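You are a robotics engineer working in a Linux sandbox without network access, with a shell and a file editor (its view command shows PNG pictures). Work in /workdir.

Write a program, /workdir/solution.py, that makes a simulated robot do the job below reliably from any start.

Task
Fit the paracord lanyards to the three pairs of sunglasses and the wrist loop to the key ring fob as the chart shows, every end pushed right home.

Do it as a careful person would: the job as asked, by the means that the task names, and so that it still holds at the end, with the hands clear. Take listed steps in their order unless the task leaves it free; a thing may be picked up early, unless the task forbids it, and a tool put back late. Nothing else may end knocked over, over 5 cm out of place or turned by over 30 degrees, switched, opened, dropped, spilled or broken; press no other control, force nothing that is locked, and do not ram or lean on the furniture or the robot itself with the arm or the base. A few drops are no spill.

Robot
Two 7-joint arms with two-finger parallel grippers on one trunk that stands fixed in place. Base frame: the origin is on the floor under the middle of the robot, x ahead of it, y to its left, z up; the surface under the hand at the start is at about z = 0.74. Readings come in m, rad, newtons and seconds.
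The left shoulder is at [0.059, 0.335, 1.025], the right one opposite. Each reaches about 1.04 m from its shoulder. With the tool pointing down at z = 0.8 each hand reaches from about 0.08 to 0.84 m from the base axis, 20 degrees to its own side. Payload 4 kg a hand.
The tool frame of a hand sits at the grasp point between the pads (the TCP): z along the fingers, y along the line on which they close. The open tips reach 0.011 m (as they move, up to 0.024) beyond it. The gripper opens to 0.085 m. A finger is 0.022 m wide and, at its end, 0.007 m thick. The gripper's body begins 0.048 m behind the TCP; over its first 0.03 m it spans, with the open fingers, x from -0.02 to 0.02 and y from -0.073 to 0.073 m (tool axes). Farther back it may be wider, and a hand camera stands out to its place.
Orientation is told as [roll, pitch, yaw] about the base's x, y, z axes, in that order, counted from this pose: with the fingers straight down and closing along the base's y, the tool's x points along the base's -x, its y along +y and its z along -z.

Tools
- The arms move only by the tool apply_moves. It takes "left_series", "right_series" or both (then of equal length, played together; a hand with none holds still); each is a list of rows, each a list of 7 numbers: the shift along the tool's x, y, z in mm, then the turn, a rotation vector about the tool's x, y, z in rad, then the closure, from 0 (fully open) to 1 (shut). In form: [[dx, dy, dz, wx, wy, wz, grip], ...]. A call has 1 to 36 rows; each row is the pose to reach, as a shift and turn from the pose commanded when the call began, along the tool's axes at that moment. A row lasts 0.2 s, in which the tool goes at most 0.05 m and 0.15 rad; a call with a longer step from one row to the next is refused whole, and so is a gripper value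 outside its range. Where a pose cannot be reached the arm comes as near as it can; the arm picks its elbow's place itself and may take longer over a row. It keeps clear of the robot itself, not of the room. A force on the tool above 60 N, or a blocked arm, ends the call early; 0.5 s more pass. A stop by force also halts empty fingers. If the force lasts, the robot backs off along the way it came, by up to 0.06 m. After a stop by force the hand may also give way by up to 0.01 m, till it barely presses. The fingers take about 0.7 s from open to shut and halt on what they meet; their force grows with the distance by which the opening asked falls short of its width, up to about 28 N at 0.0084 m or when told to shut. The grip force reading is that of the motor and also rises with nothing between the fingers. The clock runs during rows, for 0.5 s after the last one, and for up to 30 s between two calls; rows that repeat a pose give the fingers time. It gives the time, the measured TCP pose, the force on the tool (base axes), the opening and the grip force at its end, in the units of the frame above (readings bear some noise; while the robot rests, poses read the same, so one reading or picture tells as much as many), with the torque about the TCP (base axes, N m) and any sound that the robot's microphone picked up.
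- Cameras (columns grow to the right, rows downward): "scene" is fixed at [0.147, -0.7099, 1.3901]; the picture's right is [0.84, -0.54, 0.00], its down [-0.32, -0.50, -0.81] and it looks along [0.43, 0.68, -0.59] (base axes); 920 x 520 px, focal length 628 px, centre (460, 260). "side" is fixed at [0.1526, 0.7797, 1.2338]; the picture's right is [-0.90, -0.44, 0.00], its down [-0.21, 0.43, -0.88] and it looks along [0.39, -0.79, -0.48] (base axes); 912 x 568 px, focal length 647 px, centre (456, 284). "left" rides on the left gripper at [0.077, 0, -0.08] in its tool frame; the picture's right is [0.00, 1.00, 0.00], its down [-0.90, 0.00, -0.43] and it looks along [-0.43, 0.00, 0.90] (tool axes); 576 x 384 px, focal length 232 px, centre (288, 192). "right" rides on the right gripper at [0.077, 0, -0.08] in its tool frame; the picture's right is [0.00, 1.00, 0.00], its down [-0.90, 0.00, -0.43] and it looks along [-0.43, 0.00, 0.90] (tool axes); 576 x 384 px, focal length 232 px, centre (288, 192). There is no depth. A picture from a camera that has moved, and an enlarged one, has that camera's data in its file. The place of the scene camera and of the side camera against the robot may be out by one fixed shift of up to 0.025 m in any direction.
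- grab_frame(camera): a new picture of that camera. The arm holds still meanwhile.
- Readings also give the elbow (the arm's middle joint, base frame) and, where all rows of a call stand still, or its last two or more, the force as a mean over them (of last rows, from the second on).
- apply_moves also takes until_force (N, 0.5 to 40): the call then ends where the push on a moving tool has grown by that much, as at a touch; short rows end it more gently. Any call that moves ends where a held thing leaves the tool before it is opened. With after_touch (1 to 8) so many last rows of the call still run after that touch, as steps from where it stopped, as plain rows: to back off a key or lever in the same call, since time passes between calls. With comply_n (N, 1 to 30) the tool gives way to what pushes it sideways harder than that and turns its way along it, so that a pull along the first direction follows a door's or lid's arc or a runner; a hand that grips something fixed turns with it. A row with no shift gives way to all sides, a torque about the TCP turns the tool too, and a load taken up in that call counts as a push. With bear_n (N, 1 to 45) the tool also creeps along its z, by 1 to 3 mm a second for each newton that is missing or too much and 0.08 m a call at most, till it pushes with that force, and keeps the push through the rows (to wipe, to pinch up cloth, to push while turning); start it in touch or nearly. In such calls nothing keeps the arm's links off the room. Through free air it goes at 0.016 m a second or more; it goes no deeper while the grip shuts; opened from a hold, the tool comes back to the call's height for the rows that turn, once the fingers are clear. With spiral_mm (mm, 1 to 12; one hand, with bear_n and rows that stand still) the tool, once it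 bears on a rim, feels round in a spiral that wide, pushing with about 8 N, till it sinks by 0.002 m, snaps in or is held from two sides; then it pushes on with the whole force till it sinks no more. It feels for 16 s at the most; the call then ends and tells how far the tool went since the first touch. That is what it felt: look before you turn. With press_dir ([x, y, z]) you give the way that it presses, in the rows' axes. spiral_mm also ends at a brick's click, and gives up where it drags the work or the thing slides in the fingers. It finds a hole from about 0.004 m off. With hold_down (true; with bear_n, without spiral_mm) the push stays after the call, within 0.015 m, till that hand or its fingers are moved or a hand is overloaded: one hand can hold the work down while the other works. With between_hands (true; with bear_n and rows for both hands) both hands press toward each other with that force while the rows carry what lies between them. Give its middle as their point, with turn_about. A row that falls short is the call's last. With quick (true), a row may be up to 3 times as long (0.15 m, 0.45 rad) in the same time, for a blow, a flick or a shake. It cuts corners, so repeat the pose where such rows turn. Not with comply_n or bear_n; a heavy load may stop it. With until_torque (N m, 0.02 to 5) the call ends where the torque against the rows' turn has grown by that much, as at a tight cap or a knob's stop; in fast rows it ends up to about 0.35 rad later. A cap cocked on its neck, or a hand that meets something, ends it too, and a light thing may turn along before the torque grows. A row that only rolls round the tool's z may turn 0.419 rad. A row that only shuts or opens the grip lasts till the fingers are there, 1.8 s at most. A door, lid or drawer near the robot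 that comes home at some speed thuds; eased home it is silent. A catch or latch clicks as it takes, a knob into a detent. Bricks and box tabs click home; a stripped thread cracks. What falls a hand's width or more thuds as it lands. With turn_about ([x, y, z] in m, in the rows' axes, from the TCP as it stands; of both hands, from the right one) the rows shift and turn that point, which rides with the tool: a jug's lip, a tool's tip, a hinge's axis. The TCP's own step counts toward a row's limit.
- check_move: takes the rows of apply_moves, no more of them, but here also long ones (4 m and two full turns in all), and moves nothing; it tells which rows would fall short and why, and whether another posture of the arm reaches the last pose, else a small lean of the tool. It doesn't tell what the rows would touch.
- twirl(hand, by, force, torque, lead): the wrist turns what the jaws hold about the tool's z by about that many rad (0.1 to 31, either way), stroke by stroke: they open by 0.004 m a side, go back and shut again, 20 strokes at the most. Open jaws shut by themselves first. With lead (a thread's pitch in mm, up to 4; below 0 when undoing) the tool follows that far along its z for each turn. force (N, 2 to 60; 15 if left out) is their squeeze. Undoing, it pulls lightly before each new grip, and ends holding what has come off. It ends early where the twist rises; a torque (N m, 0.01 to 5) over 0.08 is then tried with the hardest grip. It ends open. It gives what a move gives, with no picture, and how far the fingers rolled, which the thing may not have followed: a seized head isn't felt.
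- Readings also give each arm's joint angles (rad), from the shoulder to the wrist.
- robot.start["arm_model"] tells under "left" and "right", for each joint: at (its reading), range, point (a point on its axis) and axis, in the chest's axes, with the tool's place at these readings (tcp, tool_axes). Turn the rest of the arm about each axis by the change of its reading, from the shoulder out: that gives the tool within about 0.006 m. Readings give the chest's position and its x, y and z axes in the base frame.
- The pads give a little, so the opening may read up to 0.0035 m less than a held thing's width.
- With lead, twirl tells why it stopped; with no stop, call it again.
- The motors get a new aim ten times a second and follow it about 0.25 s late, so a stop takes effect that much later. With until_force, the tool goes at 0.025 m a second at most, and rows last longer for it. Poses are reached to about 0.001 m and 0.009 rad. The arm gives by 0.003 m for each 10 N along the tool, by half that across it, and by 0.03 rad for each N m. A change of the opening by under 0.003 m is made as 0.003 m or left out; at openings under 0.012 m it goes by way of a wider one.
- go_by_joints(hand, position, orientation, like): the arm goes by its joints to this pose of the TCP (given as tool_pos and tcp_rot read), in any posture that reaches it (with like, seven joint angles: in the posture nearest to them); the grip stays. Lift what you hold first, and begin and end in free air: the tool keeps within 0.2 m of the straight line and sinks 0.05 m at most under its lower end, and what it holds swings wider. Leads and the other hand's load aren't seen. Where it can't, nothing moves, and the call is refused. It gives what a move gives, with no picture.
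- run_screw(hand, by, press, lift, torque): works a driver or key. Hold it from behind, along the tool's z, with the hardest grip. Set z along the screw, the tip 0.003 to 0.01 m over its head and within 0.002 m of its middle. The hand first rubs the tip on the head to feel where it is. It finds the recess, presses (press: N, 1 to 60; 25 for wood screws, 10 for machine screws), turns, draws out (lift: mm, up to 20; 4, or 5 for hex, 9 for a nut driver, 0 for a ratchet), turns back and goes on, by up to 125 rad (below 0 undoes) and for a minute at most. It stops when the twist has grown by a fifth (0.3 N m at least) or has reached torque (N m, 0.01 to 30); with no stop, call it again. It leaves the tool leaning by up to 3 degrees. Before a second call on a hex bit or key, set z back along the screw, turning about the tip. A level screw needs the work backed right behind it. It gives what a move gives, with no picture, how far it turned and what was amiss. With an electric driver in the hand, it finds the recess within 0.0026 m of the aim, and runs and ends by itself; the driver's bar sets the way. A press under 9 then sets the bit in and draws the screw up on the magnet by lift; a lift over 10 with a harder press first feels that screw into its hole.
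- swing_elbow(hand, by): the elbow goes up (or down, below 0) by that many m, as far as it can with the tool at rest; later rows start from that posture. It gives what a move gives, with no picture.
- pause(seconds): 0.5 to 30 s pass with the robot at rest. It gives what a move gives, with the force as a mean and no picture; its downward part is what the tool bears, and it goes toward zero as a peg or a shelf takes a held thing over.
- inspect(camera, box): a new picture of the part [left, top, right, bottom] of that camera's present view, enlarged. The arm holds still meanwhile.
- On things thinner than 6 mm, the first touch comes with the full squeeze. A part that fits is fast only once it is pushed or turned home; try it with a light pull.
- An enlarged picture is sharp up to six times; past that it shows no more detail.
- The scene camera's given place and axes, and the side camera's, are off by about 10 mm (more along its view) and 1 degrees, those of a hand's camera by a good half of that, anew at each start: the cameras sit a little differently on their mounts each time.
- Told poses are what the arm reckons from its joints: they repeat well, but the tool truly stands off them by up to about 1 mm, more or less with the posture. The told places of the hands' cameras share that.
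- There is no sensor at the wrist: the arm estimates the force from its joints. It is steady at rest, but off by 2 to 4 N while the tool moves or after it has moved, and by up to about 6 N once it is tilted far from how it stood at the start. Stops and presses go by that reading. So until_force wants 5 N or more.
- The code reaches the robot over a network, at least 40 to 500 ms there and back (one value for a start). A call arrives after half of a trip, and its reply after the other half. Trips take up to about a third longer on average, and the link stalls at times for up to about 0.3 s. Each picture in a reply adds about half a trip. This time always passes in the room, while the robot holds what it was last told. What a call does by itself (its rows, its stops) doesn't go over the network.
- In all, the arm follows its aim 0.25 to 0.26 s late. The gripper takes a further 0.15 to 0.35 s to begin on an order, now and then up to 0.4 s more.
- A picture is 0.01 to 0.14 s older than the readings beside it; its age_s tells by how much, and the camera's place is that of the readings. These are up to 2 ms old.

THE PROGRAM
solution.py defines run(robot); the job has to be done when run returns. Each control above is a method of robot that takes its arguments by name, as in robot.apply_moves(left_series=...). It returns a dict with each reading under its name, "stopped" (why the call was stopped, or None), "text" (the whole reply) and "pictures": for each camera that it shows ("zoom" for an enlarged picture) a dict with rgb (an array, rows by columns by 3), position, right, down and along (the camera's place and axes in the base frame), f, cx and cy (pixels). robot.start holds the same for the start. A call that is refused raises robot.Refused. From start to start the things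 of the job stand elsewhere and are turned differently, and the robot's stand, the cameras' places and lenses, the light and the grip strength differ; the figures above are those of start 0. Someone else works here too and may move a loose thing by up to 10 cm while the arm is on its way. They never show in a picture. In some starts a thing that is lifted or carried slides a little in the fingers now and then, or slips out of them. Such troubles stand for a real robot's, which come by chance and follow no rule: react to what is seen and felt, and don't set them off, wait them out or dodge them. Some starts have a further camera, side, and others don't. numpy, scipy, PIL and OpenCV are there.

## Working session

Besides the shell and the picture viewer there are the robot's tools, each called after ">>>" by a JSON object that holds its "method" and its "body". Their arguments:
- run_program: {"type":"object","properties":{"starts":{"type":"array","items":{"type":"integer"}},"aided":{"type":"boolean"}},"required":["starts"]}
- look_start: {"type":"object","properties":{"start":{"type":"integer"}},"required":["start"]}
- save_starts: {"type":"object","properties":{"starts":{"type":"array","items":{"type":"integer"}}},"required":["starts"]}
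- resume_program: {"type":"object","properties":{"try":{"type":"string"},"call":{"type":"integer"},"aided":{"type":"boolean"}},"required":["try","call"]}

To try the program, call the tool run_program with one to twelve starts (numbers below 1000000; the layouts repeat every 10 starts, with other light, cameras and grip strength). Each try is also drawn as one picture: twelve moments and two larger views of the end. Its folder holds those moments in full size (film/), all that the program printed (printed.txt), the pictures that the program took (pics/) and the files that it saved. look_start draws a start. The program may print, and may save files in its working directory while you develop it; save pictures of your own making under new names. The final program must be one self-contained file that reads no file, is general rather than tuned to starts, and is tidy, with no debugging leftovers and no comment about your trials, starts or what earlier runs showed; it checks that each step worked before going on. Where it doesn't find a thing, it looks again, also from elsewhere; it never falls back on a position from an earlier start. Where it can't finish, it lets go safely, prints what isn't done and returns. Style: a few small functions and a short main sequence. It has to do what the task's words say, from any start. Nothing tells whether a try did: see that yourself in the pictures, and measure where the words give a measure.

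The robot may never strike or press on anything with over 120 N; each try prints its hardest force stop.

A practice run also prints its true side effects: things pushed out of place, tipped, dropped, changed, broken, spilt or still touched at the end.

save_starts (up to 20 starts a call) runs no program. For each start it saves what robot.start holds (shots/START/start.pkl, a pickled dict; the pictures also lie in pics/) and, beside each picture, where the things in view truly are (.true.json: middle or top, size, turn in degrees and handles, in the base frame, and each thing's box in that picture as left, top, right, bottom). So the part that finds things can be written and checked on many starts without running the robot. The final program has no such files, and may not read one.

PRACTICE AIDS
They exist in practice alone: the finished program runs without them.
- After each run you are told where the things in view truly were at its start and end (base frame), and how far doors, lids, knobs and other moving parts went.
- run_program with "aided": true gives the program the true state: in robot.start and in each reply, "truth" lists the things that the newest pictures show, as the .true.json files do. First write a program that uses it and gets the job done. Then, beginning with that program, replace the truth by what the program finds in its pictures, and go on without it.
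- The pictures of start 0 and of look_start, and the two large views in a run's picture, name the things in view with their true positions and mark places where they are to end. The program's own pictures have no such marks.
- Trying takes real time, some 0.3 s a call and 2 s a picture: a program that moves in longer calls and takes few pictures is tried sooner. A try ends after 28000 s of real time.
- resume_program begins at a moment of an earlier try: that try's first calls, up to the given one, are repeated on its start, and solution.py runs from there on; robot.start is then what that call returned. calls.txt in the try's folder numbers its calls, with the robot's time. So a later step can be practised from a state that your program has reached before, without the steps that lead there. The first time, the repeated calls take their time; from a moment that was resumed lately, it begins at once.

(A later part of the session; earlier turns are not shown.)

```bash
cd /workdir && cat src/c_ends.py src/d_targets.py
```

```text
# ---------------------------------------------------------------- finding the cords' ends

@dataclass
class End:
    """A plug or sleeve. Its frame lies where the cord enters it, and points away from the cord."""
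    frame: Frame
    colour: str
    kind: str
    score: float


class Plan:
    """A picture seen from straight above, at one height."""
    PITCH = 0.0005

    def __init__(self, view, cast, z):
        height, width = view.rgb.shape[:2]
        lowest = min(height, view.centre[1] + 0.13 * view.f)
        corners = view.on_level([(0, 0), (width, 0), (0, lowest), (width, lowest)], z)
        self.view, self.corner, size = view, corners.min(0), np.ptp(corners, axis=0)
        self.points = grid(Frame(self.corner, 0.0), (0, size[0]), (0, size[1]), self.PITCH)
        colours, self.shown = view.sample(self.points)
        self.image = cv2.GaussianBlur(colours / cast, (0, 0), 0.6)
        self.log = np.log(self.image + 12)
        brightest, dullest = self.image.max(2), self.image.min(2)
        pale = ramp(dullest / (brightest + 1), 0.55, 0.7)
        level = np.percentile(brightest[self.shown & (pale > 0.5)], 65) if (pale[self.shown] > 0.5).any() else 160
        # A plug may be no brighter than the mat, but its grey is always cooler.
        self.cool = 2.5 * self.log[..., 2] - 1.5 * self.log[..., 0]
        around = cv2.blur(self.cool * pale, (91, 91)) / (cv2.blur(pale, (91, 91)) + 1e-3)
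        # Where the mat is overexposed, the outline alone has to tell.
        around = np.minimum(around, np.log(250))
        self.body = {"plug": pale * ramp(self.cool - around, 0.02, 0.14), "sleeve": ramp(brightest / level, 0.48, 0.34)}
        # An overexposed orange or yellow is redder than it shows.
        vivid = self.image * (1 + ramp(colours, 240, 253) * np.float32([0.25, 0, 0]))
        self.cords = {colour: cv2.morphologyEx(tint(vivid, *hue), cv2.MORPH_TOPHAT, np.ones((29, 29))) * self.shown
                      for colour, hue in CORD_HUES.items()}
        self.any_cord = np.max(list(self.cords.values()), 0)
        sleeves = cv2.morphologyEx(self.body["sleeve"], cv2.MORPH_TOPHAT, np.ones((45, 45))) * self.shown
        self.clutter = np.maximum(self.any_cord, sleeves)

    def read(self, layer, points):
        """The layer's values at these points of the base frame; zero outside."""
        cells = ((points - self.corner)[..., 1::-1] / self.PITCH).astype(np.float32)
        flat, layer = cells.reshape(-1, cells.shape[-2], 2), layer.astype(np.float32, copy=False)
        values = np.concatenate([cv2.remap(layer, flat[k:k + 30000], None, cv2.INTER_LINEAR)
                                 for k in range(0, len(flat), 30000)])
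        return values.reshape(cells.shape[:-1] + layer.shape[2:])


def placed(origins, yaws, shape):
    """The points of a flat shape, laid down at each of these origins with its yaw."""
    cos, sin = np.cos(yaws)[:, None], np.sin(yaws)[:, None]
    x, y = np.asarray(shape, float).T
    return origins[:, None] + np.stack([cos * x - sin * y, sin * x + cos * y, 0 * cos * x], -1)


def patch(xs, ys):
    return [(x, y) for x in xs for y in ys]


def cord_stops(plan, colour):
    """Frames where a cord of this colour stops short."""
    cord = plan.cords[colour]
    solid = (cord > 0.5).astype(np.uint8)
    rim = plan.points[(solid > cv2.erode(solid, np.ones((2, 2), np.uint8)))][::2]
    if not len(rim):
        return []
    yaws = np.tile(np.radians(np.arange(0, 360, 15)), len(rim))
    origins = np.repeat(rim, 24, 0)
    behind = plan.read(cord, placed(origins, yaws, patch(-0.001 * np.arange(1, 10, 2), [-0.001, 0.001]))).mean(1)
    ahead = plan.read(cord, placed(origins, yaws, patch([0.002, 0.005, 0.009], [-0.003, 0, 0.003]))).mean(1)
    scores, stops = behind - 2.5 * ahead, []
    while scores.max() > 0.55 and len(stops) < 25:
        best = scores.argmax()
        stops.append(Frame(origins[best], yaws[best]))
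        same = (np.linalg.norm(origins - origins[best], axis=1) < 0.007) & (np.abs(wrap(yaws - yaws[best])) < 1.0)
        scores[same] = 0
    return stops


def outline_score(plan, origins, yaws, colour, kind):
    """How well an end of this kind, at each of these poses, explains the picture."""
    sight = Frame(origins.mean(0), yaws.mean()).local(plan.view.position)
    slant, widen = abs(sight[0] / sight[2]), np.hypot(1, sight[1] / sight[2])
    along = np.linspace(0.002, LENGTH[kind] - 0.002, 14)
    along = along[np.abs(along - 0.0213) > 0.001 + RADIUS * slant] if kind == "plug" else along
    radius = np.interp(along, *zip(*OUTLINE[kind])) * widen
    front = LENGTH[kind] + OUTLINE[kind][-1][1] * slant
    rim = np.vstack([np.c_[along, radius], np.c_[along, -radius], patch([front], [-0.001, -0.0003, 0.0003, 0.001])])
    outward = 0.001 * np.array([(0, 1)] * len(along) + [(0, -1)] * len(along) + [(1, 0)] * 4)
    inner, outer = placed(origins, yaws, rim - outward), placed(origins, yaws, rim + outward)
    if kind == "plug":
        edge = np.tanh((plan.read(plan.cool, inner) - plan.read(plan.cool, outer)) / 0.1)
        edge += (0.4 - edge) * plan.read(plan.any_cord, outer)
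    else:
        edge = np.tanh((plan.read(plan.log, outer) - plan.read(plan.log, inner)).max(2) / 0.6)
    inside = placed(origins, yaws, patch(np.linspace(0.002, LENGTH[kind] - 0.011, 6), [-0.0025, 0, 0.0025]))
    hidden = 0.002 * slant if sight[0] > 0 else 0.0
    cord = placed(origins, yaws, patch(-0.001 * np.array([1, 2, 4]) - hidden, [-0.0012, 0.0012]))
    whole = plan.read(plan.shown, placed(origins, yaws, rim)).min(1)
    filled = ramp(plan.read(plan.body[kind], inside).mean(1), 0.3, 0.9)
    return edge.mean(1) * filled * ramp(plan.read(plan.cords[colour], cord).mean(1), 0.1, 0.75) * whole


def best_pose(score, frame, stages):
    """Search coarse to fine round a frame. A stage gives the span and the number of steps for shift and for turn."""
    for shift, shifts, turn, turns in stages:
        offsets = np.linspace(-shift, shift, shifts)
        x, y, spin = (v.ravel() for v in np.meshgrid(offsets, offsets, np.linspace(-turn, turn, turns)))
        origins, yaws = frame.at(x, y), frame.yaw + spin
        scores = score(origins, yaws)
        frame = Frame(origins[scores.argmax()], yaws[scores.argmax()])
        if scores.max() < 0.1:
            break
    return frame, scores.max()


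def fit_end(plan, frame, colour, kind):
    stages = [(0.0036, 7, 0.6, 13), (0.001, 5, 0.2, 11), (0.0005, 5, 0.075, 11)]
    frame, score = best_pose(lambda *poses: outline_score(plan, *poses, colour, kind), frame, stages)
    return End(frame, colour, kind, score)


def distinct(ends):
    kept = []
    for end in sorted(ends, key=lambda end: -end.score):
        if all(np.linalg.norm(end.frame.at(0.012) - other.frame.at(0.012)) > 0.009 for other in kept):
            kept.append(end)
    return kept


def find_ends(plan):
    fits = [fit_end(plan, stop, colour, kind)
            for colour in CORD for stop in cord_stops(plan, colour) for kind in OUTLINE]
    return distinct(end for end in fits if end.score > LEAST_SCORE[end.kind])


def find_entry(view, cast, guess, colour):
    """The point where the cord enters an end that lies in the shade between the fingers, or None."""
    points = grid(guess, (-0.009, 0.009), (-0.0044, 0.0044), 0.0002)
    image = cv2.GaussianBlur(view.sample(points)[0] / cast, (0, 0), 1.2)
    pure = cv2.cvtColor(np.float32([[[CORD_HUES[colour][0], 1, 1]]]), cv2.COLOR_HSV2RGB)[0, 0]
    vivid = image @ (pure - pure.mean()) / (image.max(2) + 6)
    level = max(np.percentile(vivid, 92), 0.2)
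    cord = ramp(vivid / level, 0.55, 0.75)
    last = np.argmax(np.cumsum(cord.mean(1) - 0.15))
    stub = slice(last - 10, last)
    return np.tensordot(cord[stub], points[stub]) / cord[stub].sum() if 10 <= last < len(cord) - 1 else None


# ---------------------------------------------------------------- finding the blocks and the arms' tips

def find_block(plan, colour, yaw):
    """The frame at the top of a block's or the fob's face, from its sides and its far edge, or None."""
    solid = cv2.blur(tint(plan.image, *BLOCK_HUES[colour]) * plan.shown, (60, 36))
    middle = Frame(plan.points[peak(solid)], yaw)
    # The exposure shifts the colour, so it is taken from the most vivid part of the block itself.
    own = hsv(plan.read(plan.image, grid(middle, (-0.011, 0.011), (-0.021, 0.021), 0.001))).reshape(-1, 3)
    hue, saturation, _ = np.median(own[own[:, 1] >= np.percentile(own[:, 1], 70)], 0)
    shade = tint(plan.image, hue, 0.62 * BLOCK_HUES[colour][1], 0.65 * saturation) * plan.shown

    def along_rim(origins, yaws, margin):
        depth, half = BLOCK[0] / 2 + margin, BLOCK[1] / 2 - 0.0003 + margin
        rim = patch(np.linspace(-0.008, 0.007, 8), [-half, half]) + patch([depth], np.linspace(-0.017, 0.017, 16))
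        return plan.read(shade, placed(origins, yaws, rim)).mean(1)

    def score(*poses):
        return sum(along_rim(*poses, -margin) - along_rim(*poses, margin) for margin in (0.0004, 0.0012)) / 2

    middle, best = best_pose(score, middle, [(0.009, 19, 1.55, 63), (0.001, 9, 0.05, 11), (0.0003, 7, 0.015, 7)])
    whole = plan.read(plan.shown, middle.at([[-0.014], [0.014]], [[-0.024, 0.024]])).min()
    return middle.shifted(-BLOCK[0] / 2) if solid.max() > 0.45 and best > 0.4 and whole > 0.99 else None


def find_tip(plan, guess):
    """The frame at the tip of a sunglasses' arm, where a narrow stripe over the board ends, or None."""
    board = median_filter(plan.log, size=(1, 45, 1))
    stripe = ramp(np.linalg.norm(plan.log - board, axis=2), 0.2, 0.5)
    shaft, before = np.linspace(0.004, 0.016, 9), [-0.0006, -0.0012, -0.002, -0.004, -0.007]

    def score(*poses):
        def cover(xs, ys):
            return plan.read(stripe, placed(*poses, patch(xs, ys))).reshape(-1, len(xs), len(ys))

        return (cover(shaft, np.linspace(-0.002, 0.002, 5)).mean((1, 2))
                - cover(shaft, [-0.004, -0.003, 0.003, 0.004]).mean((1, 2))
                + cover([0.0006, 0.0012, 0.002, 0.003], [-0.0006, 0.0006]).mean((1, 2))
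                - cover(before, np.linspace(-0.003, 0.003, 7)).max(2).mean(1)) / 2

    frame, best = best_pose(score, guess, [(0.018, 46, 0.16, 5), (0.001, 7, 0.06, 7), (0.0003, 5, 0.015, 3)])
    return frame if best > 0.75 else None
```

```bash
cd /workdir && cat src/e_hand.py src/f_setup.py
```

```text
# ---------------------------------------------------------------- the hands

def tool_axes(roll, pitch, yaw):
    return Rotation.from_euler("xyz", [roll, pitch, yaw]).as_matrix() @ np.diag([-1.0, 1.0, -1.0])


class Hand:
    """One arm with its gripper and camera. A pose is x, y, z, roll, pitch and an unwrapped yaw."""

    def __init__(self, robot, side):
        self.robot, self.side = robot, side
        self.out = 1 if side == "left" else -1
        self.shoulder = np.array(robot.start["chest position"]) + [0.059, 0.335 * self.out, 0]
        self.reply = robot.start
        self.pose = np.array([*self.read("tool_pos"), *self.read("tcp_rot")])
        self.opening, self.snapped, self.taken_at = OPEN, False, None
        self.mount = np.zeros(6)
        self.rack = None
        self.first_picture, self.first_pose = robot.start["pictures"][side], self.pose.copy()
        self.cast = np.ones(3, np.float32)
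        self.fitted, self.failed = [], []

    def read(self, name):
        return np.array(self.reply[f"{self.side}_{name}"])

    @property
    def place(self):
        return self.pose[:3]

    def wrist_yaw(self, yaw):
        """The same heading, within the range that this wrist turns through."""
        return self.out * ((self.out * yaw + 0.5) % (2 * np.pi) - 0.5)

    def reaches(self, place, yaw, pitch=0.0):
        to_wrist = place - 0.31 * tool_axes(0, pitch, yaw)[:, 2] - self.shoulder
        return np.linalg.norm(to_wrist) < 0.695 and np.linalg.norm(to_wrist[:2]) > 0.245

    def failed_near(self, frame, distance):
        """Whether a grip has already failed this near a frame."""
        return any(np.linalg.norm(frame.origin - place) < distance for place in self.failed)

    def play(self, poses, **options):
        axes = tool_axes(*self.pose[3:])
        rows = [[*(1000 * axes.T @ (pose[:3] - self.place)),
                 *Rotation.from_matrix(axes.T @ tool_axes(*pose[3:])).as_rotvec(),
                 1 - self.opening / 0.085] for pose in poses]
        try:
            self.reply = self.robot.apply_moves(**{f"{self.side}_series": np.array(rows).tolist()}, **options)
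        except self.robot.Refused as refusal:
            raise Trouble(f"a move was refused: {refusal}") from None
        self.pose = np.array(poses[-1])
        self.snapped |= "snap" in self.reply["text"]
        fell_short = np.abs(self.lag()[3:]).max() > 0.08 or "out of reach" in self.reply["text"]
        arrived = not (self.reply["stopped"] or fell_short)
        if not arrived:
            self.pose -= self.lag()
        if "left the tool" in (self.reply["stopped"] or ""):
            raise Trouble("the thing slipped out of the fingers")
        return arrived

    def lag(self):
        """The commanded pose less the measured one."""
        return np.array([*(self.place - self.read("tool_pos")), *wrap(self.pose[3:] - self.read("tcp_rot"))])

    def move(self, place, yaw=None, roll=0.0, pitch=0.0, step=0.035, rest=0, **options):
        """Go in a straight line; tells whether the hand got there."""
        goal = np.array([*place, roll, pitch, self.pose[5] if yaw is None else yaw])
        turn = np.linalg.norm(goal[3:] - self.pose[3:])
        count = int(max(1, np.ceil(np.linalg.norm(goal[:3] - self.place) / step), np.ceil(turn / 0.13)))
        poses = [*np.linspace(self.pose, goal, count + 1)[1:], *[goal] * rest]
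        batch = 20 if turn > 2.5 else 36
        return all(self.play(poses[k:k + batch], **options) for k in range(0, len(poses), batch))

    def shift(self, offset, **options):
        return self.move(self.place + offset, None, *self.pose[3:5], **options)

    def grip(self, opening):
        self.opening = opening
        self.play([self.pose])

    def take(self):
        """Shut the fingers, and remember where, so that the thing can be put back."""
        self.taken_at = self.pose.copy()
        self.grip(0)

    def travel(self, place, yaw, roll=0.0, pitch=0.0):
        """Go above the things on the table, and round the chart that stands behind the rack."""
        start, goal = self.rack.local(self.place), self.rack.local(place)
        if start[2] < CLEAR_Z:
            self.shift((CLEAR_Z - start[2]) * UP)
        (near, _), (far, far_yaw) = sorted([(start, self.pose[5]), (goal, yaw)], key=lambda pair: pair[0][0])
        if far[0] > 0.1:
            self.move(self.rack.at(min(near[0], 0.05), far[1], max(near[2], CLEAR_Z)), far_yaw)
        arrived = self.move(place, yaw, roll, pitch, rest=1)
        # A stop leaves the commanded pose unknown; in free air it is the measured one, but for a little noise.
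        lag = self.lag()
        self.pose -= lag * np.where(np.abs(lag) > [0.0015] * 3 + [0.015] * 3, 1.0, 0.3)
        return arrived

    def hover(self, spot, height, back, roll=0.0, leans=LEANS):
        """Bring the camera this high over a spot and this far behind it, leaning as far as the reach needs."""
        for pitch in leans:
            place = spot.origin + tool_axes(roll, pitch, spot.yaw) @ ([back, 0, -height] - CAMERA)
            if self.reaches(place, spot.yaw, pitch):
                break
        return self.travel(place, spot.yaw, roll, pitch)

    def look(self, at=None, zoom=1.0):
        """A new picture, enlarged round a point if one is given."""
        if at is None:
            return View(self.robot.grab_frame(camera=self.side)["pictures"][self.side], self.mount)
        in_tool = tool_axes(*self.pose[3:]).T @ (at - self.place)
        as_at_first = self.first_pose[:3] + tool_axes(*self.first_pose[3:]) @ in_tool
        whole = View(self.first_picture, self.mount)
        full = np.array(whole.rgb.shape[1::-1])
        size = (full / zoom).round()
        corner = np.clip(whole.project(as_at_first) - size / 2, 0, full - size).round()
        box = [int(v) for v in (*corner, *(corner + size))]
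        return View(self.robot.inspect(camera=self.side, box=box)["pictures"]["zoom"], self.mount)

    def study(self, spot, height=0.17, back=0.05, zoom=2.5, leans=LEANS):
        """The plan of what lies round a spot, at the spot's level."""
        self.hover(spot, height, back, leans=leans)
        return Plan(self.look(spot.origin, zoom), self.cast, spot.origin[2])

    def park(self):
        """Go to one side, high up, and take the posture from which the whole work is in reach."""
        place = np.array([0.45, 0.36 * self.out, 1.05])
        with suppress(Trouble, self.robot.Refused):
            if self.rack:
                self.travel(place, 0.0)
            self.reply = self.robot.go_by_joints(hand=self.side, position=place.tolist(), orientation=[0, 0, 0],
                                                 like=POSTURE)
            self.pose = np.array([*self.read("tool_pos"), *self.read("tcp_rot")])


# ---------------------------------------------------------------- getting to know the rack

def find_rack(hands):
    """Look from high up, with either hand, till two pictures show the rack at one place."""
    found = []
    for hand in hands:
        for x, y in ((0.48, 0.05), (0.55, 0.12), (0.62, 0.05), (0.58, 0.22), (0.42, 0.18)):
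            hand.move(np.array([x, y * hand.out, 1.08]), 0.0, rest=1)
            rack = spot_rack(hand.look())
            if rack and any(np.linalg.norm(rack.origin - other.origin) < 0.03 for other in found if other):
                hand.park()
                return rack
            found.append(rack)
        hand.park()
    raise Trouble("the rack is not in sight")


def calibrate(hand):
    """Find the error of the camera's mount from several views of the rack's end."""
    centre, pictures = hand.rack.shifted(0.02, BOARD_Y[hand.out] - 0.04 * hand.out), []
    for x, y, height, roll, turn in ((0, 0, 0.24, 0, 0), (-0.06, -0.07, 0.21, 0, 0), (-0.02, 0.07, 0.27, 0, 0),
                                     (0, 0, 0.25, -0.4, 0), (0, 0, 0.24, 0, 1.57), (0, 0, 0.24, 0, 3.14)):
        hand.hover(centre.shifted(x, y * hand.out, 0, turn * hand.out), height, 0.05, roll * hand.out)
        pictures.append(hand.look().picture)
    hand.cast = colour_cast(pictures[0]["rgb"])
    hand.mount, agreeing = solve_mount(pictures, centre)
    if agreeing < 60:
        raise Trouble(f"the {hand.side} camera could not be calibrated")


def see_block(hand, colour):
    """The frame at the top of a block's face, or the fob's. Where it is not in its nest, a wider look finds it."""
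    spot = nest = hand.rack.shifted(BLOCK[0] / 2, NEST_Y[colour], BOARD_Z + BLOCK[2])
    for x, y in ((0.03, 0), (-0.05, 0), (0.06, 0.05), (0, -0.05), (0, 0.05)):
        block = find_block(hand.study(spot), colour, nest.yaw)
        if block:
            return block
        rough = find_block(hand.study(nest.shifted(x, y * hand.out), 0.28, zoom=1.8), colour, nest.yaw)
        if rough:
            middle = rough.at([BLOCK[0] / 2])
            on_board = inside(hand.rack, middle, BOARD_X, (BOARD_Y[-1], BOARD_Y[1]))
            spot = Frame(middle[0], nest.yaw).shifted(0, 0, 0 if on_board else -BOARD_Z)
    raise Trouble(f"the {colour} block is not in sight")


def measure_rack(hand):
    """Set the rack's frame right: its level by touching the table, its place by two blocks."""
    spots = [hand.rack.shifted(x, y * hand.out) for y in (0.08, 0.14, 0.02) for x in (-0.08, -0.11, -0.05)]
    survey = Survey(hand, [(-0.08, 0.08 * hand.out)])
    spot = min(spots, key=survey.crowding)
    hand.travel(spot.at(0, 0, 0.06), spot.yaw)
    if hand.shift(-0.06 * UP, step=0.002, until_force=6):
        raise Trouble("the table is not where it should be")
    hand.rack = hand.rack.shifted(0, 0, hand.rack.local(hand.place)[2] - FINGER)
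    colour = "orange" if hand.out > 0 else "green"
    blue, other = see_block(hand, "blue").origin, see_block(hand, colour).origin
    across = (other - blue) * hand.out
    if abs(np.linalg.norm(across) - abs(NEST_Y[colour])) > 0.004:
        raise Trouble("the blocks do not stand as they should")
    hand.rack = Frame(other, np.arctan2(-across[0], across[1])).shifted(0, -NEST_Y[colour], -BOARD_Z - BLOCK[2])


def get_ready(hand, rack):
    hand.rack = rack
    calibrate(hand)
    measure_rack(hand)
    return True
```

```bash
cd /workdir && cat src/g_work.py src/z_debug.py
```

```text
# ---------------------------------------------------------------- choosing what to take

@dataclass(frozen=True)
class Socket:
    """A hole or an arm's tip, with the kind of end that it takes, on the left (1) or the right (-1) of its nest."""
    colour: str
    kind: str
    side: int

    def frame(self, rack):
        x, y, z = (0, HOLE_Y, HOLE_Z) if self.kind == "plug" else (TIP_X, TIP_Y, TIP_Z)
        return rack.shifted(x, NEST_Y[self.colour] + self.side * y, z)

    def __str__(self):
        return f"{'left' if self.side > 0 else 'right'} {self.colour} {self.kind}"


def inside(rack, points, x_span, y_span):
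    """Whether any of the points lies over this part of the rack's frame."""
    x, y, _ = rack.local(points).T
    return np.any((x > x_span[0]) & (x < x_span[1]) & (y > y_span[0]) & (y < y_span[1]))


class Survey:
    """What pictures of several spots show of the table: loose ends, cords and free room."""

    def __init__(self, hand, spots):
        self.hand, self.plans, self.ends = hand, [], []
        self.add(spots)

    def add(self, spots):
        rack = self.hand.rack
        for x, y in spots:
            plan = self.hand.study(rack.shifted(x, y, RADIUS), 0.28, zoom=2, leans=LEANS[4:] if x > 0.15 else LEANS)
            loose = [end for end in find_ends(plan)
                     if not inside(rack, end.frame.at([0, 0.015, 0.03]), (-0.003, 0.05), (BOARD_Y[-1], BOARD_Y[1]))]
            self.plans.append(plan)
            self.ends = distinct(self.ends + loose)

    def cord(self, colour, points):
        return np.max([plan.read(plan.cords[colour], points) for plan in self.plans], 0)

    def crowding(self, frame, own=None, inner=0.0, outer=0.03):
        """The share of two strips beside the frame's origin that other things take up."""
        ys = np.linspace(inner, outer, 8)
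        points = frame.at(np.linspace(-0.012, 0.012, 13)[:, None], np.r_[ys, -ys][None])
        taken = np.max([plan.read(plan.clutter, points) for plan in self.plans], 0) > 0.7
        for end in self.ends:
            if end is not own:
                x, y, _ = end.frame.local(points).transpose(2, 0, 1)
                taken |= (x > 0) & (x < LENGTH[end.kind]) & (np.abs(y) < RADIUS)
        return taken.mean()

    def follow(self, colour, stop):
        """Frames along a cord, 4 mm apart, going backward from a place where it stops."""
        turns, path = np.linspace(-0.45, 0.45, 19), [stop.shifted(0, turn=np.pi)]
        probe, gap = patch([0.002, 0.004, 0.007, 0.010], [-0.001, 0.001]), 0
        while len(path) < 70 and gap < 4:
            here = path[-1]
            scores = self.cord(colour, placed(np.tile(here.origin, (len(turns), 1)), here.yaw + turns, probe)).mean(1)
            best = np.argmax(scores - 0.5 * turns ** 2)
            gap = gap + 1 if scores[best] < 0.35 else 0
            path.append(here.shifted(0, turn=turns[best]).shifted(0.004))
        return path[:len(path) - gap]

    def paths(self, colour):
        """The cords of this colour, followed from wherever they stop."""
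        return [self.follow(colour, stop) for plan in self.plans for stop in cord_stops(plan, colour)]

    def gap(self, path, sockets):
        """How near a path comes to the ends in these sockets, as the pictures show them."""
        rears = [socket.frame(self.hand.rack).at(REAR[socket.kind]) for socket in sockets]
        seen = [plan.view.on_level(plan.view.project(rear), plan.corner[2]) for plan in self.plans for rear in rears]
        return min((np.linalg.norm(frame.origin - place) for frame in path for place in seen), default=np.inf)


def footprint(frame, xs, ys):
    return frame.at(*np.transpose(patch(xs, ys)))


def near_chart(rack, grip):
    return inside(rack, footprint(grip, [-0.105, -0.03, 0.04], [-0.075, 0, 0.075]), (0.17, 1), (-0.295, 0.23))


def hand_fits(rack, grip):
    """Whether a hand that grips here stays off the board, the sunglasses and the chart."""
    return not (inside(rack, footprint(grip, [-0.012, 0.012], [-0.017, 0, 0.017]), BOARD_X, (BOARD_Y[-1], BOARD_Y[1]))
                or inside(rack, footprint(grip, [-0.014, 0.014], [-0.035, 0, 0.035]), (-0.011, 0.17), (-0.208, 0.208))
                or inside(rack, footprint(grip, [-0.014, 0.014], [-0.043, 0.043]), (0.04, 0.17), (-0.222, 0.222))
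                or near_chart(rack, grip))


def grip_frame(end):
    return end.frame.shifted(HOLD[end.kind])


def pickable(hand, survey, end):
    grip = grip_frame(end)
    return (hand.reaches(grip.at(0, 0, 0.1), grip.yaw) and hand_fits(hand.rack, grip)
            and survey.crowding(grip, end, 0.009, 0.017) < 0.02 and not hand.failed_near(grip, 0.005))


@dataclass
class Pinch:
    """A place to pinch a cord. Its frame points along the cord, away from an end that lies `way` behind it."""
    frame: Frame
    way: float
    yaw: float
    pitch: float
    cost: float


def pinches(hand, survey, ends, paths):
    """The free places on these ends and along these paths."""
    places = [(end.frame.shifted(x, turn=np.pi), -x, end) for end in ends for x in (0.012, 0.018, 0.024)]
    for path in paths:
        for k in range(4, min(len(path) - 3, 36)):
            chord = path[k + 3].origin - path[k - 3].origin
            places.append((Frame(path[k].origin, np.arctan2(chord[1], chord[0])), 0.004 * k, None))
    for frame, way, end in places:
        crowding = survey.crowding(frame, end, 0.009 if end else 0.006, 0.018)
        for yaw in (frame.yaw, frame.yaw + np.pi):
            leans = [pitch for pitch in LEANS if hand.reaches(frame.at(0, 0, 0.1), yaw, pitch)]
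            if leans and crowding < 0.3 and hand_fits(hand.rack, Frame(frame.origin, yaw)):
                cost = 5 * crowding + survey.crowding(frame, end, 0.018, 0.03) / 5 + way - leans[0] / 2
                cost += abs(hand.rack.local(frame.origin)[0]) / 3 + hand.failed_near(frame, 0.015)
                yield Pinch(frame, way, hand.wrist_yaw(yaw), leans[0], cost)


def landing_spot(hand, survey, y, farthest=0.22):
    """A free spot in front of the rack, outward of this y, for a cord's trailing end; it points outward."""
    def cost(offset):
        spot = hand.rack.shifted(offset[0], y + offset[1] * hand.out, turn=hand.out * np.pi / 2)
        crowding = sum(survey.crowding(spot.shifted(x)) for x in (-0.025, 0, 0.025))
        return crowding + abs(offset[0] + 0.075) + 0.5 * abs(offset[1] - 0.17), spot

    offsets = patch(np.arange(-0.115, -0.06, 0.01), np.arange(farthest, min(farthest - 0.05, 0.095), -0.01))
    return min(map(cost, offsets), key=lambda pair: pair[0])[1]


# ---------------------------------------------------------------- handling the cords

def take_end(hand, seen):
    """Look closely at an end and grip it. Gives the height of the tool over the end's axis."""
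    spot = grip_frame(seen)
    hand.failed.append(spot.origin)
    plan = hand.study(Frame(spot.origin, hand.wrist_yaw(spot.yaw)), 0.18, CAMERA[0], zoom=3, leans=[0.0])
    end = fit_end(plan, seen.frame, seen.colour, seen.kind)
    if end.score < 0.65:
        raise Trouble(f"the {seen.colour} {seen.kind} is no longer where it lay")
    grip = grip_frame(end)
    hand.move(grip.at(0, 0, 0.06), hand.pose[5] + wrap(grip.yaw - hand.pose[5]))
    if not hand.move(grip.at(0, 0, FINGER - 0.004), step=0.005, rest=1, until_force=8):
        raise Trouble(f"something is in the way at the {seen.colour} {seen.kind}")
    hand.take()
    check_hold(hand)
    hand.failed.pop()
    return hand.read("tool_pos")[2] - grip.origin[2]


def check_hold(hand):
    if abs(hand.read("width") - 2 * RADIUS) > 0.002:
        raise Trouble("the end is not between the fingers")


def held_shift(hand, socket, height):
    """How far ahead and to the left of its planned place the held end sits, by where its cord enters it."""
    rear = Frame(hand.read("tool_pos") - height * UP, hand.pose[5]).shifted(-HOLD[socket.kind])
    entry = find_entry(hand.look(rear.origin, 5), hand.cast, rear, socket.colour)
    if entry is None:
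        raise Trouble(f"the {socket} has slid in the fingers")
    return rear.local(entry)[:2]


def take_cord(hand, choices):
    """Pinch a cord at the best of these places, with the finger tips just off the table."""
    pinch = min(choices, key=lambda pinch: pinch.cost, default=None)
    if not pinch:
        raise Trouble("no cord lies where it can be taken")
    hand.failed.append(pinch.frame.origin)
    place = pinch.frame.origin - FINGER * tool_axes(0, pinch.pitch, pinch.yaw)[:, 2] - RADIUS * UP
    hand.travel(place + 0.08 * UP, pinch.yaw, 0, pinch.pitch)
    hand.move(place + 0.012 * UP, None, 0, pinch.pitch, step=0.005, until_force=8)
    if not hand.reply["stopped"]:
        hand.shift(-0.016 * UP, step=0.001, until_force=6)
    hand.shift(0.001 * UP)
    hand.take()
    if not 0.0015 < hand.read("width") < 2 * RADIUS + 0.002:
        raise Trouble("the cord is not between the fingers")
    hand.failed.pop()
    return pinch


def lay_out(hand, landing, length, yaw, leaves):
    """Lift a cord clear of the others, and sweep it down so that its other end falls flat on the landing spot.

    The hand does it at this yaw, where this length of cord leaves it in the direction `leaves`.
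    """
    rack, hang = hand.rack, length + 0.035
    x, y, _ = rack.local(hand.place)
    hand.shift(0.08 * UP)
    x = next((near for near in x - np.arange(0, 0.3, 0.01) if hand.reaches(rack.at(near, y, hang + 0.045), 0.0)), x)
    hand.move(rack.at(x, y, hang + 0.045))
    over = Frame(landing.origin - 0.018 * heading(leaves), landing.yaw)
    hand.move(rack.at(rack.local(over.origin)[0], y, hang + 0.045))
    hand.move(over.at(0.03, 0, hang + 0.045), yaw, rest=5)
    for along, height in ((0, 1), (0.39, 0.91), (0.65, 0.75), (0.72, 0.55)):
        hand.move(over.at(0.03 - along * hang, 0, height * hang), step=0.02)


def let_go(hand):
    if hand.opening < OPEN:
        hand.grip(OPEN)
    hand.shift(0.04 * UP, step=0.015)


def put_down(hand, pose):
    """Lay what the hand holds on the table, coming down to this pose, and rise."""
    place, (roll, pitch, yaw) = pose[:3], pose[3:]
    hand.move(np.array([*place[:2], max(hand.place[2], place[2] + 0.03)]), yaw, roll, pitch, step=0.015)
    hand.shift(place + 0.03 * UP - hand.place, step=0.02)
    hand.move(place, yaw, roll, pitch, step=0.005, until_force=8)
    let_go(hand)


def back_out(hand):
    """After a failure: put back what the hand still holds, and go clear."""
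    with suppress(Trouble):
        if hand.opening < OPEN and hand.read("width") > 0.0015:
            hand.shift(0.05 * UP, step=0.015)
            put_down(hand, hand.taken_at)
    let_go(hand)
    hand.park()


def loose_pinches(hand, survey, colour):
    """The free places on the cords of this colour that are not yet fitted; best of all near an end."""
    def beyond_fitted(pinch):
        fitted = [socket for socket in hand.fitted if socket.colour == colour]
        return survey.gap([pinch.frame], fitted) > 0.6 * CORD[colour]

    ends = [end for end in survey.ends if end.colour == colour]
    by_ends = pinches(hand, survey, ends, [survey.follow(colour, end.frame) for end in ends])
    loose = [path for path in survey.paths(colour) if survey.gap(path[:1], hand.fitted) > 0.015]
    return ([pinch for pinch in by_ends if pinch.way < 0.06 or beyond_fitted(pinch)]
            or list(filter(beyond_fitted, pinches(hand, survey, [], loose))))


def fetch_cord(hand, survey, colour, pile):
    """Find a loose cord whose ends do not lie free, and lay it out straight in front of the rack."""
    for x, inward in ((0.26, 0), (0.08, 0.22), (-0.08, 0.44)):
        survey.add([(x, pile - inward * hand.out)])
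        choices = loose_pinches(hand, survey, colour)
        if choices:
            break
    pinch = take_cord(hand, choices)
    landing = landing_spot(hand, survey, NEST_Y[colour])
    yaw = hand.wrist_yaw(landing.yaw + pinch.yaw - pinch.frame.yaw)
    lay_out(hand, landing, CORD[colour] - pinch.way, yaw, landing.yaw)
    x, y, _ = hand.rack.local(hand.place)
    put_down(hand, np.array([*hand.rack.at(np.clip(x, -0.11, -0.065), y, FINGER + 0.002), 0, 0, yaw]))


def free_end(hand, survey, first, end):
    """Lift a half-fitted cord near its loose end, or as far along as it can be traced, and lay that on a free spot."""
    if end:
        path, length = survey.follow(end.colour, end.frame), CORD[end.colour]
    else:
        paths = [path[::way] for path in survey.paths(first.colour) for way in (1, -1)]
        path = max((path for path in paths if survey.gap(path[-3:], [first]) < 0.04), key=len, default=[])
        length = 0.004 * len(path)
    choices = pinches(hand, survey, [end] if end else [], [path])
    pinch = take_cord(hand, [pinch for pinch in choices if pinch.way < length - 0.13])
    # The piece of cord between the fingers and the fitted end must stay slack.
    height, slack = 0.075 + 0.4 * pinch.way, length - pinch.way - 0.03
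    farthest = np.sqrt(max(slack ** 2 - (height - 0.04) ** 2 - 0.06 ** 2, 0.0))
    landing = landing_spot(hand, survey, hand.rack.local(first.frame(hand.rack).origin)[1], min(farthest, 0.22))
    yaw = hand.wrist_yaw(landing.yaw + np.pi + pinch.yaw - pinch.frame.yaw)
    rack, gently = hand.rack, {"step": 0.005, "until_force": 8}
    hand.shift((height - FINGER) * UP, **gently)
    hand.move(rack.at(rack.local(landing.origin)[0], rack.local(hand.place)[1], height), **gently)
    hand.move(landing.at(0, 0, height), yaw, **gently)
    hand.move(landing.at(-pinch.way - 0.015, 0, FINGER + 0.004), **gently)
    let_go(hand)


def press(hand, yaw, force):
    """Push the held end straight on till it stands firm."""
    if hand.shift(0.05 * heading(yaw), step=0.0014, until_force=force):
        hand.move(hand.read("tool_pos"), step=0.005)


def line_up(hand, socket, mouth, height):
    """Bring the held end right in front of its socket. Gives the tool's frame there."""
    start = mouth.shifted(HOLD[socket.kind] - LENGTH[socket.kind] - GAP, 0, height)
    hand.move(start.at(-0.01, 0, 0.02), start.yaw, step=0.015, rest=1)
    check_hold(hand)
    start = start.shifted(*-held_shift(hand, socket, height))
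    if not hand.move(start.origin, step=0.005, rest=1, until_force=8):
        raise Trouble(f"something is in the way of the {socket}")
    return start


def push_sleeve(hand, socket, tip, height):
    """Push the sleeve on. A miss swings the sunglasses, so the tip is found anew before a try higher or lower."""
    for rise in (0.0004, 0.0016, -0.0008, 0.0004, 0.0028, -0.002):
        start = line_up(hand, socket, tip.shifted(0, 0, rise), height)
        press(hand, start.yaw, 22)
        if hand.snapped:
            return
        hand.move(start.at(-0.005), step=0.005)
        tip = see_tip(hand, socket, aside=0.035)


def push_plug(hand, socket, hole, height):
    """Try round the aim for as long as the pin meets the block's face, then press the plug in."""
    start = line_up(hand, socket, hole, height)
    for y, z in ((0, 0), (0, -1), (0, 1), (1, 0), (-1, 0), (0, -2), (0, 2)):
        aim = start.shifted(0, 0.0015 * y, 0.0015 * z)
        hand.move(aim.origin, step=0.005)
        hand.move(aim.at(GAP + 0.005), step=0.0015, rest=1)
        touching = hand.read("tool_pos")
        # The hand rises a little, so that the plug's shoulder clears the cradle's lip.
        hand.move(aim.at(GAP + 0.011, 0, 0.0012), step=0.001, rest=2)
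        depth = aim.local(hand.read("tool_pos"))[0]
        if hand.snapped or depth > GAP + 0.004 or depth > aim.local(touching)[0] + 0.0012:
            break
        hand.move(aim.origin, step=0.005)
    else:
        return
    press(hand, start.yaw, 9)
    # A plug that sticks is gripped afresh where it is. If that fails too, it is eased out, level, to spare the block.
    for rise in (0.001, 0.002):
        if not hand.snapped:
            hand.grip(OPEN)
            hand.move(aim.at(GAP + 0.001), step=0.005)
            hand.grip(0)
            check_hold(hand)
            hand.shift(rise * UP)
            press(hand, start.yaw, 22)
    if not hand.snapped:
        hand.move(aim.at(-GAP), step=0.001)


def push_home(hand, socket, mouth, height):
    """Push the held end on; it is home when it snaps."""
    hand.snapped = False
    (push_plug if socket.kind == "plug" else push_sleeve)(hand, socket, mouth, height)
    if not hand.snapped:
        raise Trouble(f"the {socket} did not snap home")
    hand.fitted.append(socket)
    let_go(hand)


# ---------------------------------------------------------------- the fob

def seat_block(hand, colour):
    """See that a block or the fob sits in its cradle, whose stops take the push of the plugs."""
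    cradle = hand.rack.shifted(0, NEST_Y[colour], BOARD_Z + BLOCK[2])
    for sideways in (0, 0.001, -0.001, 0.002, -0.002, 0, 0):
        block = see_block(hand, colour)
        if np.linalg.norm(block.origin - cradle.origin) < 0.003 and abs(wrap(block.yaw - cradle.yaw)) < 0.07:
            return block
        grip, turn = np.array([BLOCK[0] / 2, 0, FINGER - 0.005]), hand.out * np.pi / 2
        hand.opening = 0.032
        hand.travel(block.at(*grip) + 0.04 * UP, block.yaw + turn)
        hand.move(block.at(*grip), step=0.005, rest=1, until_force=8)
        hand.take()
        if abs(hand.read("width") - BLOCK[0]) < 0.003:
            with suppress(Trouble):
                hand.shift((0.017 - cradle.local(block.origin)[2]) * UP, step=0.01)
                hand.move(cradle.at(*grip + [0, sideways, 0.017]), cradle.yaw + turn, step=0.01, rest=1)
                hand.shift(-0.022 * UP, step=0.001, until_force=7)
        hand.grip(0.032)
        hand.shift(0.04 * UP, step=0.015)
        hand.opening = OPEN
    raise Trouble(f"the {colour} block does not go into its cradle")


# ---------------------------------------------------------------- the job

def see_tip(hand, socket, aside=0.0):
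    """The frame to aim a sleeve at. A push swings the tip outward, so the aim leads one that is swung inward."""
    nominal = socket.frame(hand.rack)
    for height, back in ((0.17, 0.07), (0.17, 0.12), (0.22, 0.05)):
        tip = find_tip(hand.study(nominal.shifted(0, -socket.side * aside), height, back, zoom=3), nominal)
        if tip:
            inward = socket.side * wrap(tip.yaw - nominal.yaw)
            lead = socket.side * min(0.012 * inward, 0.001)
            return Frame(tip.origin, nominal.yaw).shifted(0, lead) if inward > 0 else tip
    raise Trouble(f"the tip for the {socket} is not in sight")


def see_socket(hand, socket):
    """The frame to aim an end at: an arm's tip, or a hole's mouth. A push sets a block square in its cradle."""
    if socket.kind == "sleeve":
        return see_tip(hand, socket)
    block = seat_block(hand, socket.colour)
    return Frame(block.at(0, socket.side * HOLE_Y, 0.0003 - BLOCK[2] / 2), hand.rack.yaw)


def fit_first_end(hand, sockets):
    """Take a loose cord by one end and push that home in one of its two sockets. Gives that socket."""
    rack, colour, pile = hand.rack, sockets[0].colour, BOARD_Y[hand.out] + 0.1 * hand.out
    survey = Survey(hand, [(-0.08, pile - 0.22 * hand.out), (-0.08, pile), (0.1, pile)])
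    choices = [(end, socket) for end in survey.ends for socket in sockets
               if (end.colour, end.kind) == (colour, socket.kind) and pickable(hand, survey, end)]
    if not choices:
        fetch_cord(hand, survey, colour, pile)
        return None
    end, socket = min(choices, key=lambda choice: np.linalg.norm(choice[0].frame.origin - choice[1].frame(rack).origin)
                      + 0.15 * sockets.index(choice[1]))
    mouth = see_socket(hand, socket)
    landing = landing_spot(hand, survey, rack.local(mouth.origin)[1])
    height = take_end(hand, end)
    lay_out(hand, landing, CORD[colour], rack.yaw, rack.yaw + np.pi)
    push_home(hand, socket, mouth, height)
    return socket


def find_free_end(hand, socket, first):
    """Look for the end whose cord leads to the first socket. Gives the survey, and that end or None."""
    survey, y = Survey(hand, []), hand.rack.local(first.frame(hand.rack).origin)[1]
    last_cord = socket.colour == "yellow" or socket.side == hand.out
    for x, outward in ((-0.08, 0.115), (-0.08, 0.22), (-0.08, -0.05), (0.04, 0.17)):
        survey.add([(x, y + outward * hand.out)])
        gaps = [(survey.gap(survey.follow(end.colour, end.frame), [first]), end) for end in survey.ends
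                if (end.colour, end.kind) == (socket.colour, socket.kind)]
        gap, end = min(gaps, key=lambda pair: pair[0], default=(np.inf, None))
        if end and (gap < 0.06 or last_cord):
            return survey, end
    return survey, None


def fit_second_end(hand, socket, first):
    """Push the free end of a half-fitted cord home."""
    survey, end = find_free_end(hand, socket, first)
    if not (end and pickable(hand, survey, end)):
        free_end(hand, survey, first, end)
        return None
    mouth = see_socket(hand, socket)
    height = take_end(hand, end)
    hand.shift(0.05 * UP, step=0.015)
    push_home(hand, socket, mouth, height)
    return socket


def persist(step, hand, *arguments):
    """Repeat a step till it gives its result, letting go safely after each failure."""
    for _ in range(8):
        try:
            result = step(hand, *arguments)
            if result:
                return result
        except Trouble as trouble:
            print(f"{hand.side} hand: {trouble}")
            back_out(hand)
    raise Trouble("too many tries")


def cords_of(hand, colour):
    """The two sockets of each cord of this colour, from the middle of the rack outward."""
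    inner, outer = -hand.out, hand.out
    if colour == "yellow":
        return [[Socket(colour, "plug", inner), Socket(colour, "plug", outer)]]
    return [[Socket(colour, "sleeve", inner), Socket(colour, "plug", inner)],
            [Socket(colour, "plug", outer), Socket(colour, "sleeve", outer)]]


def fit_cords(hand, colour):
    for sockets in cords_of(hand, colour):
        first = persist(fit_first_end, hand, sockets)
        persist(fit_second_end, hand, sockets[1 - sockets.index(first)], first)


def do_side(hand, rack, colours):
    persist(get_ready, hand, rack)
    if "yellow" in colours:
        with suppress(Trouble):
            seat_block(hand, "yellow")
    for colour in colours:
        with suppress(Trouble):
            fit_cords(hand, colour)


def run(robot):
    work = {Hand(robot, "left"): ("blue", "orange"), Hand(robot, "right"): ("green", "yellow")}
    for hand in work:
        hand.park()
    try:
        rack = find_rack(work)
    except Trouble as trouble:
        print(f"Nothing is fitted: {trouble}")
        return
    for hand, colours in work.items():
        with suppress(Trouble):
            do_side(hand, rack, colours)
        hand.park()
    left_over = [str(socket) for hand, colours in work.items() for colour in colours
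                 for sockets in cords_of(hand, colour) for socket in sockets if socket not in hand.fitted]
    print("Not fitted: " + ", ".join(left_over) if left_over else "All ends are home.")


# ================= development only
import pickle, time, sys
np.set_printoptions(precision=1, suppress=True, linewidth=200)
LOG = open('log.txt', 'w')
STATE = {'pic': 0, 'call': 0}
def log(*a): print(*a, file=LOG, flush=True)
_print = print
def print(*a, **k):
    _print(*a, **k)
    if 'file' not in k: _print('!!', *a, file=LOG, flush=True)
def loc(hand, p): return (hand.rack.local(p) if hand.rack else p) * 1000
_play = Hand.play
def play(self, poses, **o):
    t0 = self.reply['t']; ok = _play(self, poses, **o); STATE['call'] += 1
    extra = [l for l in self.reply['text'].split('\n') if not l.startswith(('left', 'right', 'chest', 't:'))]
    extra = [e.replace('the force on the tool changed by as much as was asked', 'FORCE').split('; the commanded')[0] for e in extra]
    if not ok or o or extra or np.linalg.norm(poses[-1][:3] - self.read('tool_pos')) > 0.0025:
        log(f"   c{STATE['call']} t{self.reply['t']:.0f} {sys._getframe(2).f_code.co_name[:6]}", self.side[0], loc(self, self.read('tool_pos')), 'err', loc(self, poses[-1][:3]) - loc(self, self.read('tool_pos')), f"yaw{self.pose[5]:.2f} w{self.read('width')*1000:.1f} F", self.read('force'), '' if ok or 'FORCE' in str(extra) else f"NOT OK q={self.read('joint angles')}", *extra)
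    return ok
Hand.play = play
_look = Hand.look
def look(self, *a, **k):
    v = _look(self, *a, **k); STATE['call'] += 1; STATE['pic'] += 1; v.n = STATE['call']
    return v
Hand.look = look
_study = Hand.study
def study(self, spot, *a, **k):
    p = _study(self, spot, *a, **k)
    cv2.imwrite(f"d{p.view.n:03d}_{sys._getframe(1).f_code.co_name.strip('<>')}.jpg", p.view.rgb[..., ::-1], [1, 92])
    META[p.view.n] = ({k: v for k, v in p.view.picture.items() if k != 'rgb'}, self.mount, self.cast, spot.origin[2], (self.rack.origin.copy(), self.rack.yaw))
    pickle.dump(META, open('meta.pkl', 'wb'))
    return p
META = {}
Hand.study = study
def show(hand, r):
    if isinstance(r, Frame) and not hand.rack: return f'{r.origin*1000} {np.degrees(r.yaw):.1f}'
    if isinstance(r, Frame): return f"F{loc(hand, r.origin)}{np.degrees(wrap(r.yaw - hand.rack.yaw)):.0f}"
    if isinstance(r, End): return f"{r.colour[0]}{r.kind[0]}{loc(hand, r.frame.origin)[:2].round().astype(int)}{np.degrees(wrap(r.frame.yaw - hand.rack.yaw)):.0f}/{r.score:.2f}"
    if isinstance(r, Pinch): return f'P({show(hand, r.frame)} s{r.way*1000:.0f} p{r.pitch} c{r.cost:.2f})'
    if isinstance(r, list) and len(r) > 3: return f'{len(r)} items'
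    if isinstance(r, list) and r and isinstance(r[0], list): return 'paths'
    if isinstance(r, (tuple, list)): return '(' + ', '.join(show(hand, x) for x in r) + ')'
    if isinstance(r, float): return f'{r * 1000:.1f}'
    if isinstance(r, np.ndarray): return str(loc(hand, r))
    return str(r) if not isinstance(r, Survey) else 'survey'
def traced(name):
    f = globals()[name]
    def g(hand, *a, **k):
        if name not in ('see_socket', 'see_block', 'see_tip', 'landing_spot', 'line_up'): log(f"c{STATE['call']} > {name}", show(hand, a))
        r = f(hand, *a, **k)
        if r is not None: log(f"c{STATE['call']} < {name}", show(hand, r))
        if name in ('calibrate', 'measure_rack'): log('mount', hand.mount * 1000, 'rack', hand.rack.origin * 1000, np.degrees(hand.rack.yaw))
        return r
    globals()[name] = g
for n in ('calibrate', 'measure_rack', 'see_socket', 'lay_out', 'push_home', 'back_out', 'see_tip', 'line_up', 'fit_first_end', 'fit_second_end', 'fetch_cord', 'free_end', 'take_cord', 'see_block', 'landing_spot'):
    if n in globals(): traced(n)
_add = Survey.add
def add(self, spots):
    _add(self, spots); hand = self.hand
    if not spots: return
    log('survey', [p.view.n for p in self.plans], *[show(hand, e) + f"c{self.crowding(grip_frame(e), e, 0.009, 0.017):.2f}" + ('' if pickable(hand, self, e) else 'X') for e in self.ends])
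Survey.add = add
_park = Hand.park
def park(self): _park(self); STATE['call'] += 1
Hand.park = park
_hs = held_shift
def held_shift(hand, socket, height):
    keep = hand.look
    def look(*a):
        v = keep(*a); cv2.imwrite(f"h{v.n:03d}.jpg", v.rgb[..., ::-1], [1, 95]); return v
    hand.look = look
    try: r = _hs(hand, socket, height)
    finally: del hand.look
    log('   held', r * 1000, f'h{height * 1000:.1f}'); return r
HANDS = []
_hinit = Hand.__init__
def hinit(self, *a): _hinit(self, *a); HANDS.append(self)
Hand.__init__ = hinit
_run = run
def run(robot):
    t0 = time.process_time()
    _run(robot)
    ims = []
    for h in HANDS:
        if not h.rack: continue
        h.hover(h.rack.shifted(0.0, 0.14 if h.out > 0 else -0.2), 0.33, 0.05)
        ims.append(h.look(h.rack.at(0.0, 0.14 if h.out > 0 else -0.2), 1.6).rgb[..., ::-1]); h.park()
    cv2.imwrite('end.jpg', np.hstack(ims[::-1]))
    log('cpu', time.process_time() - t0)
```

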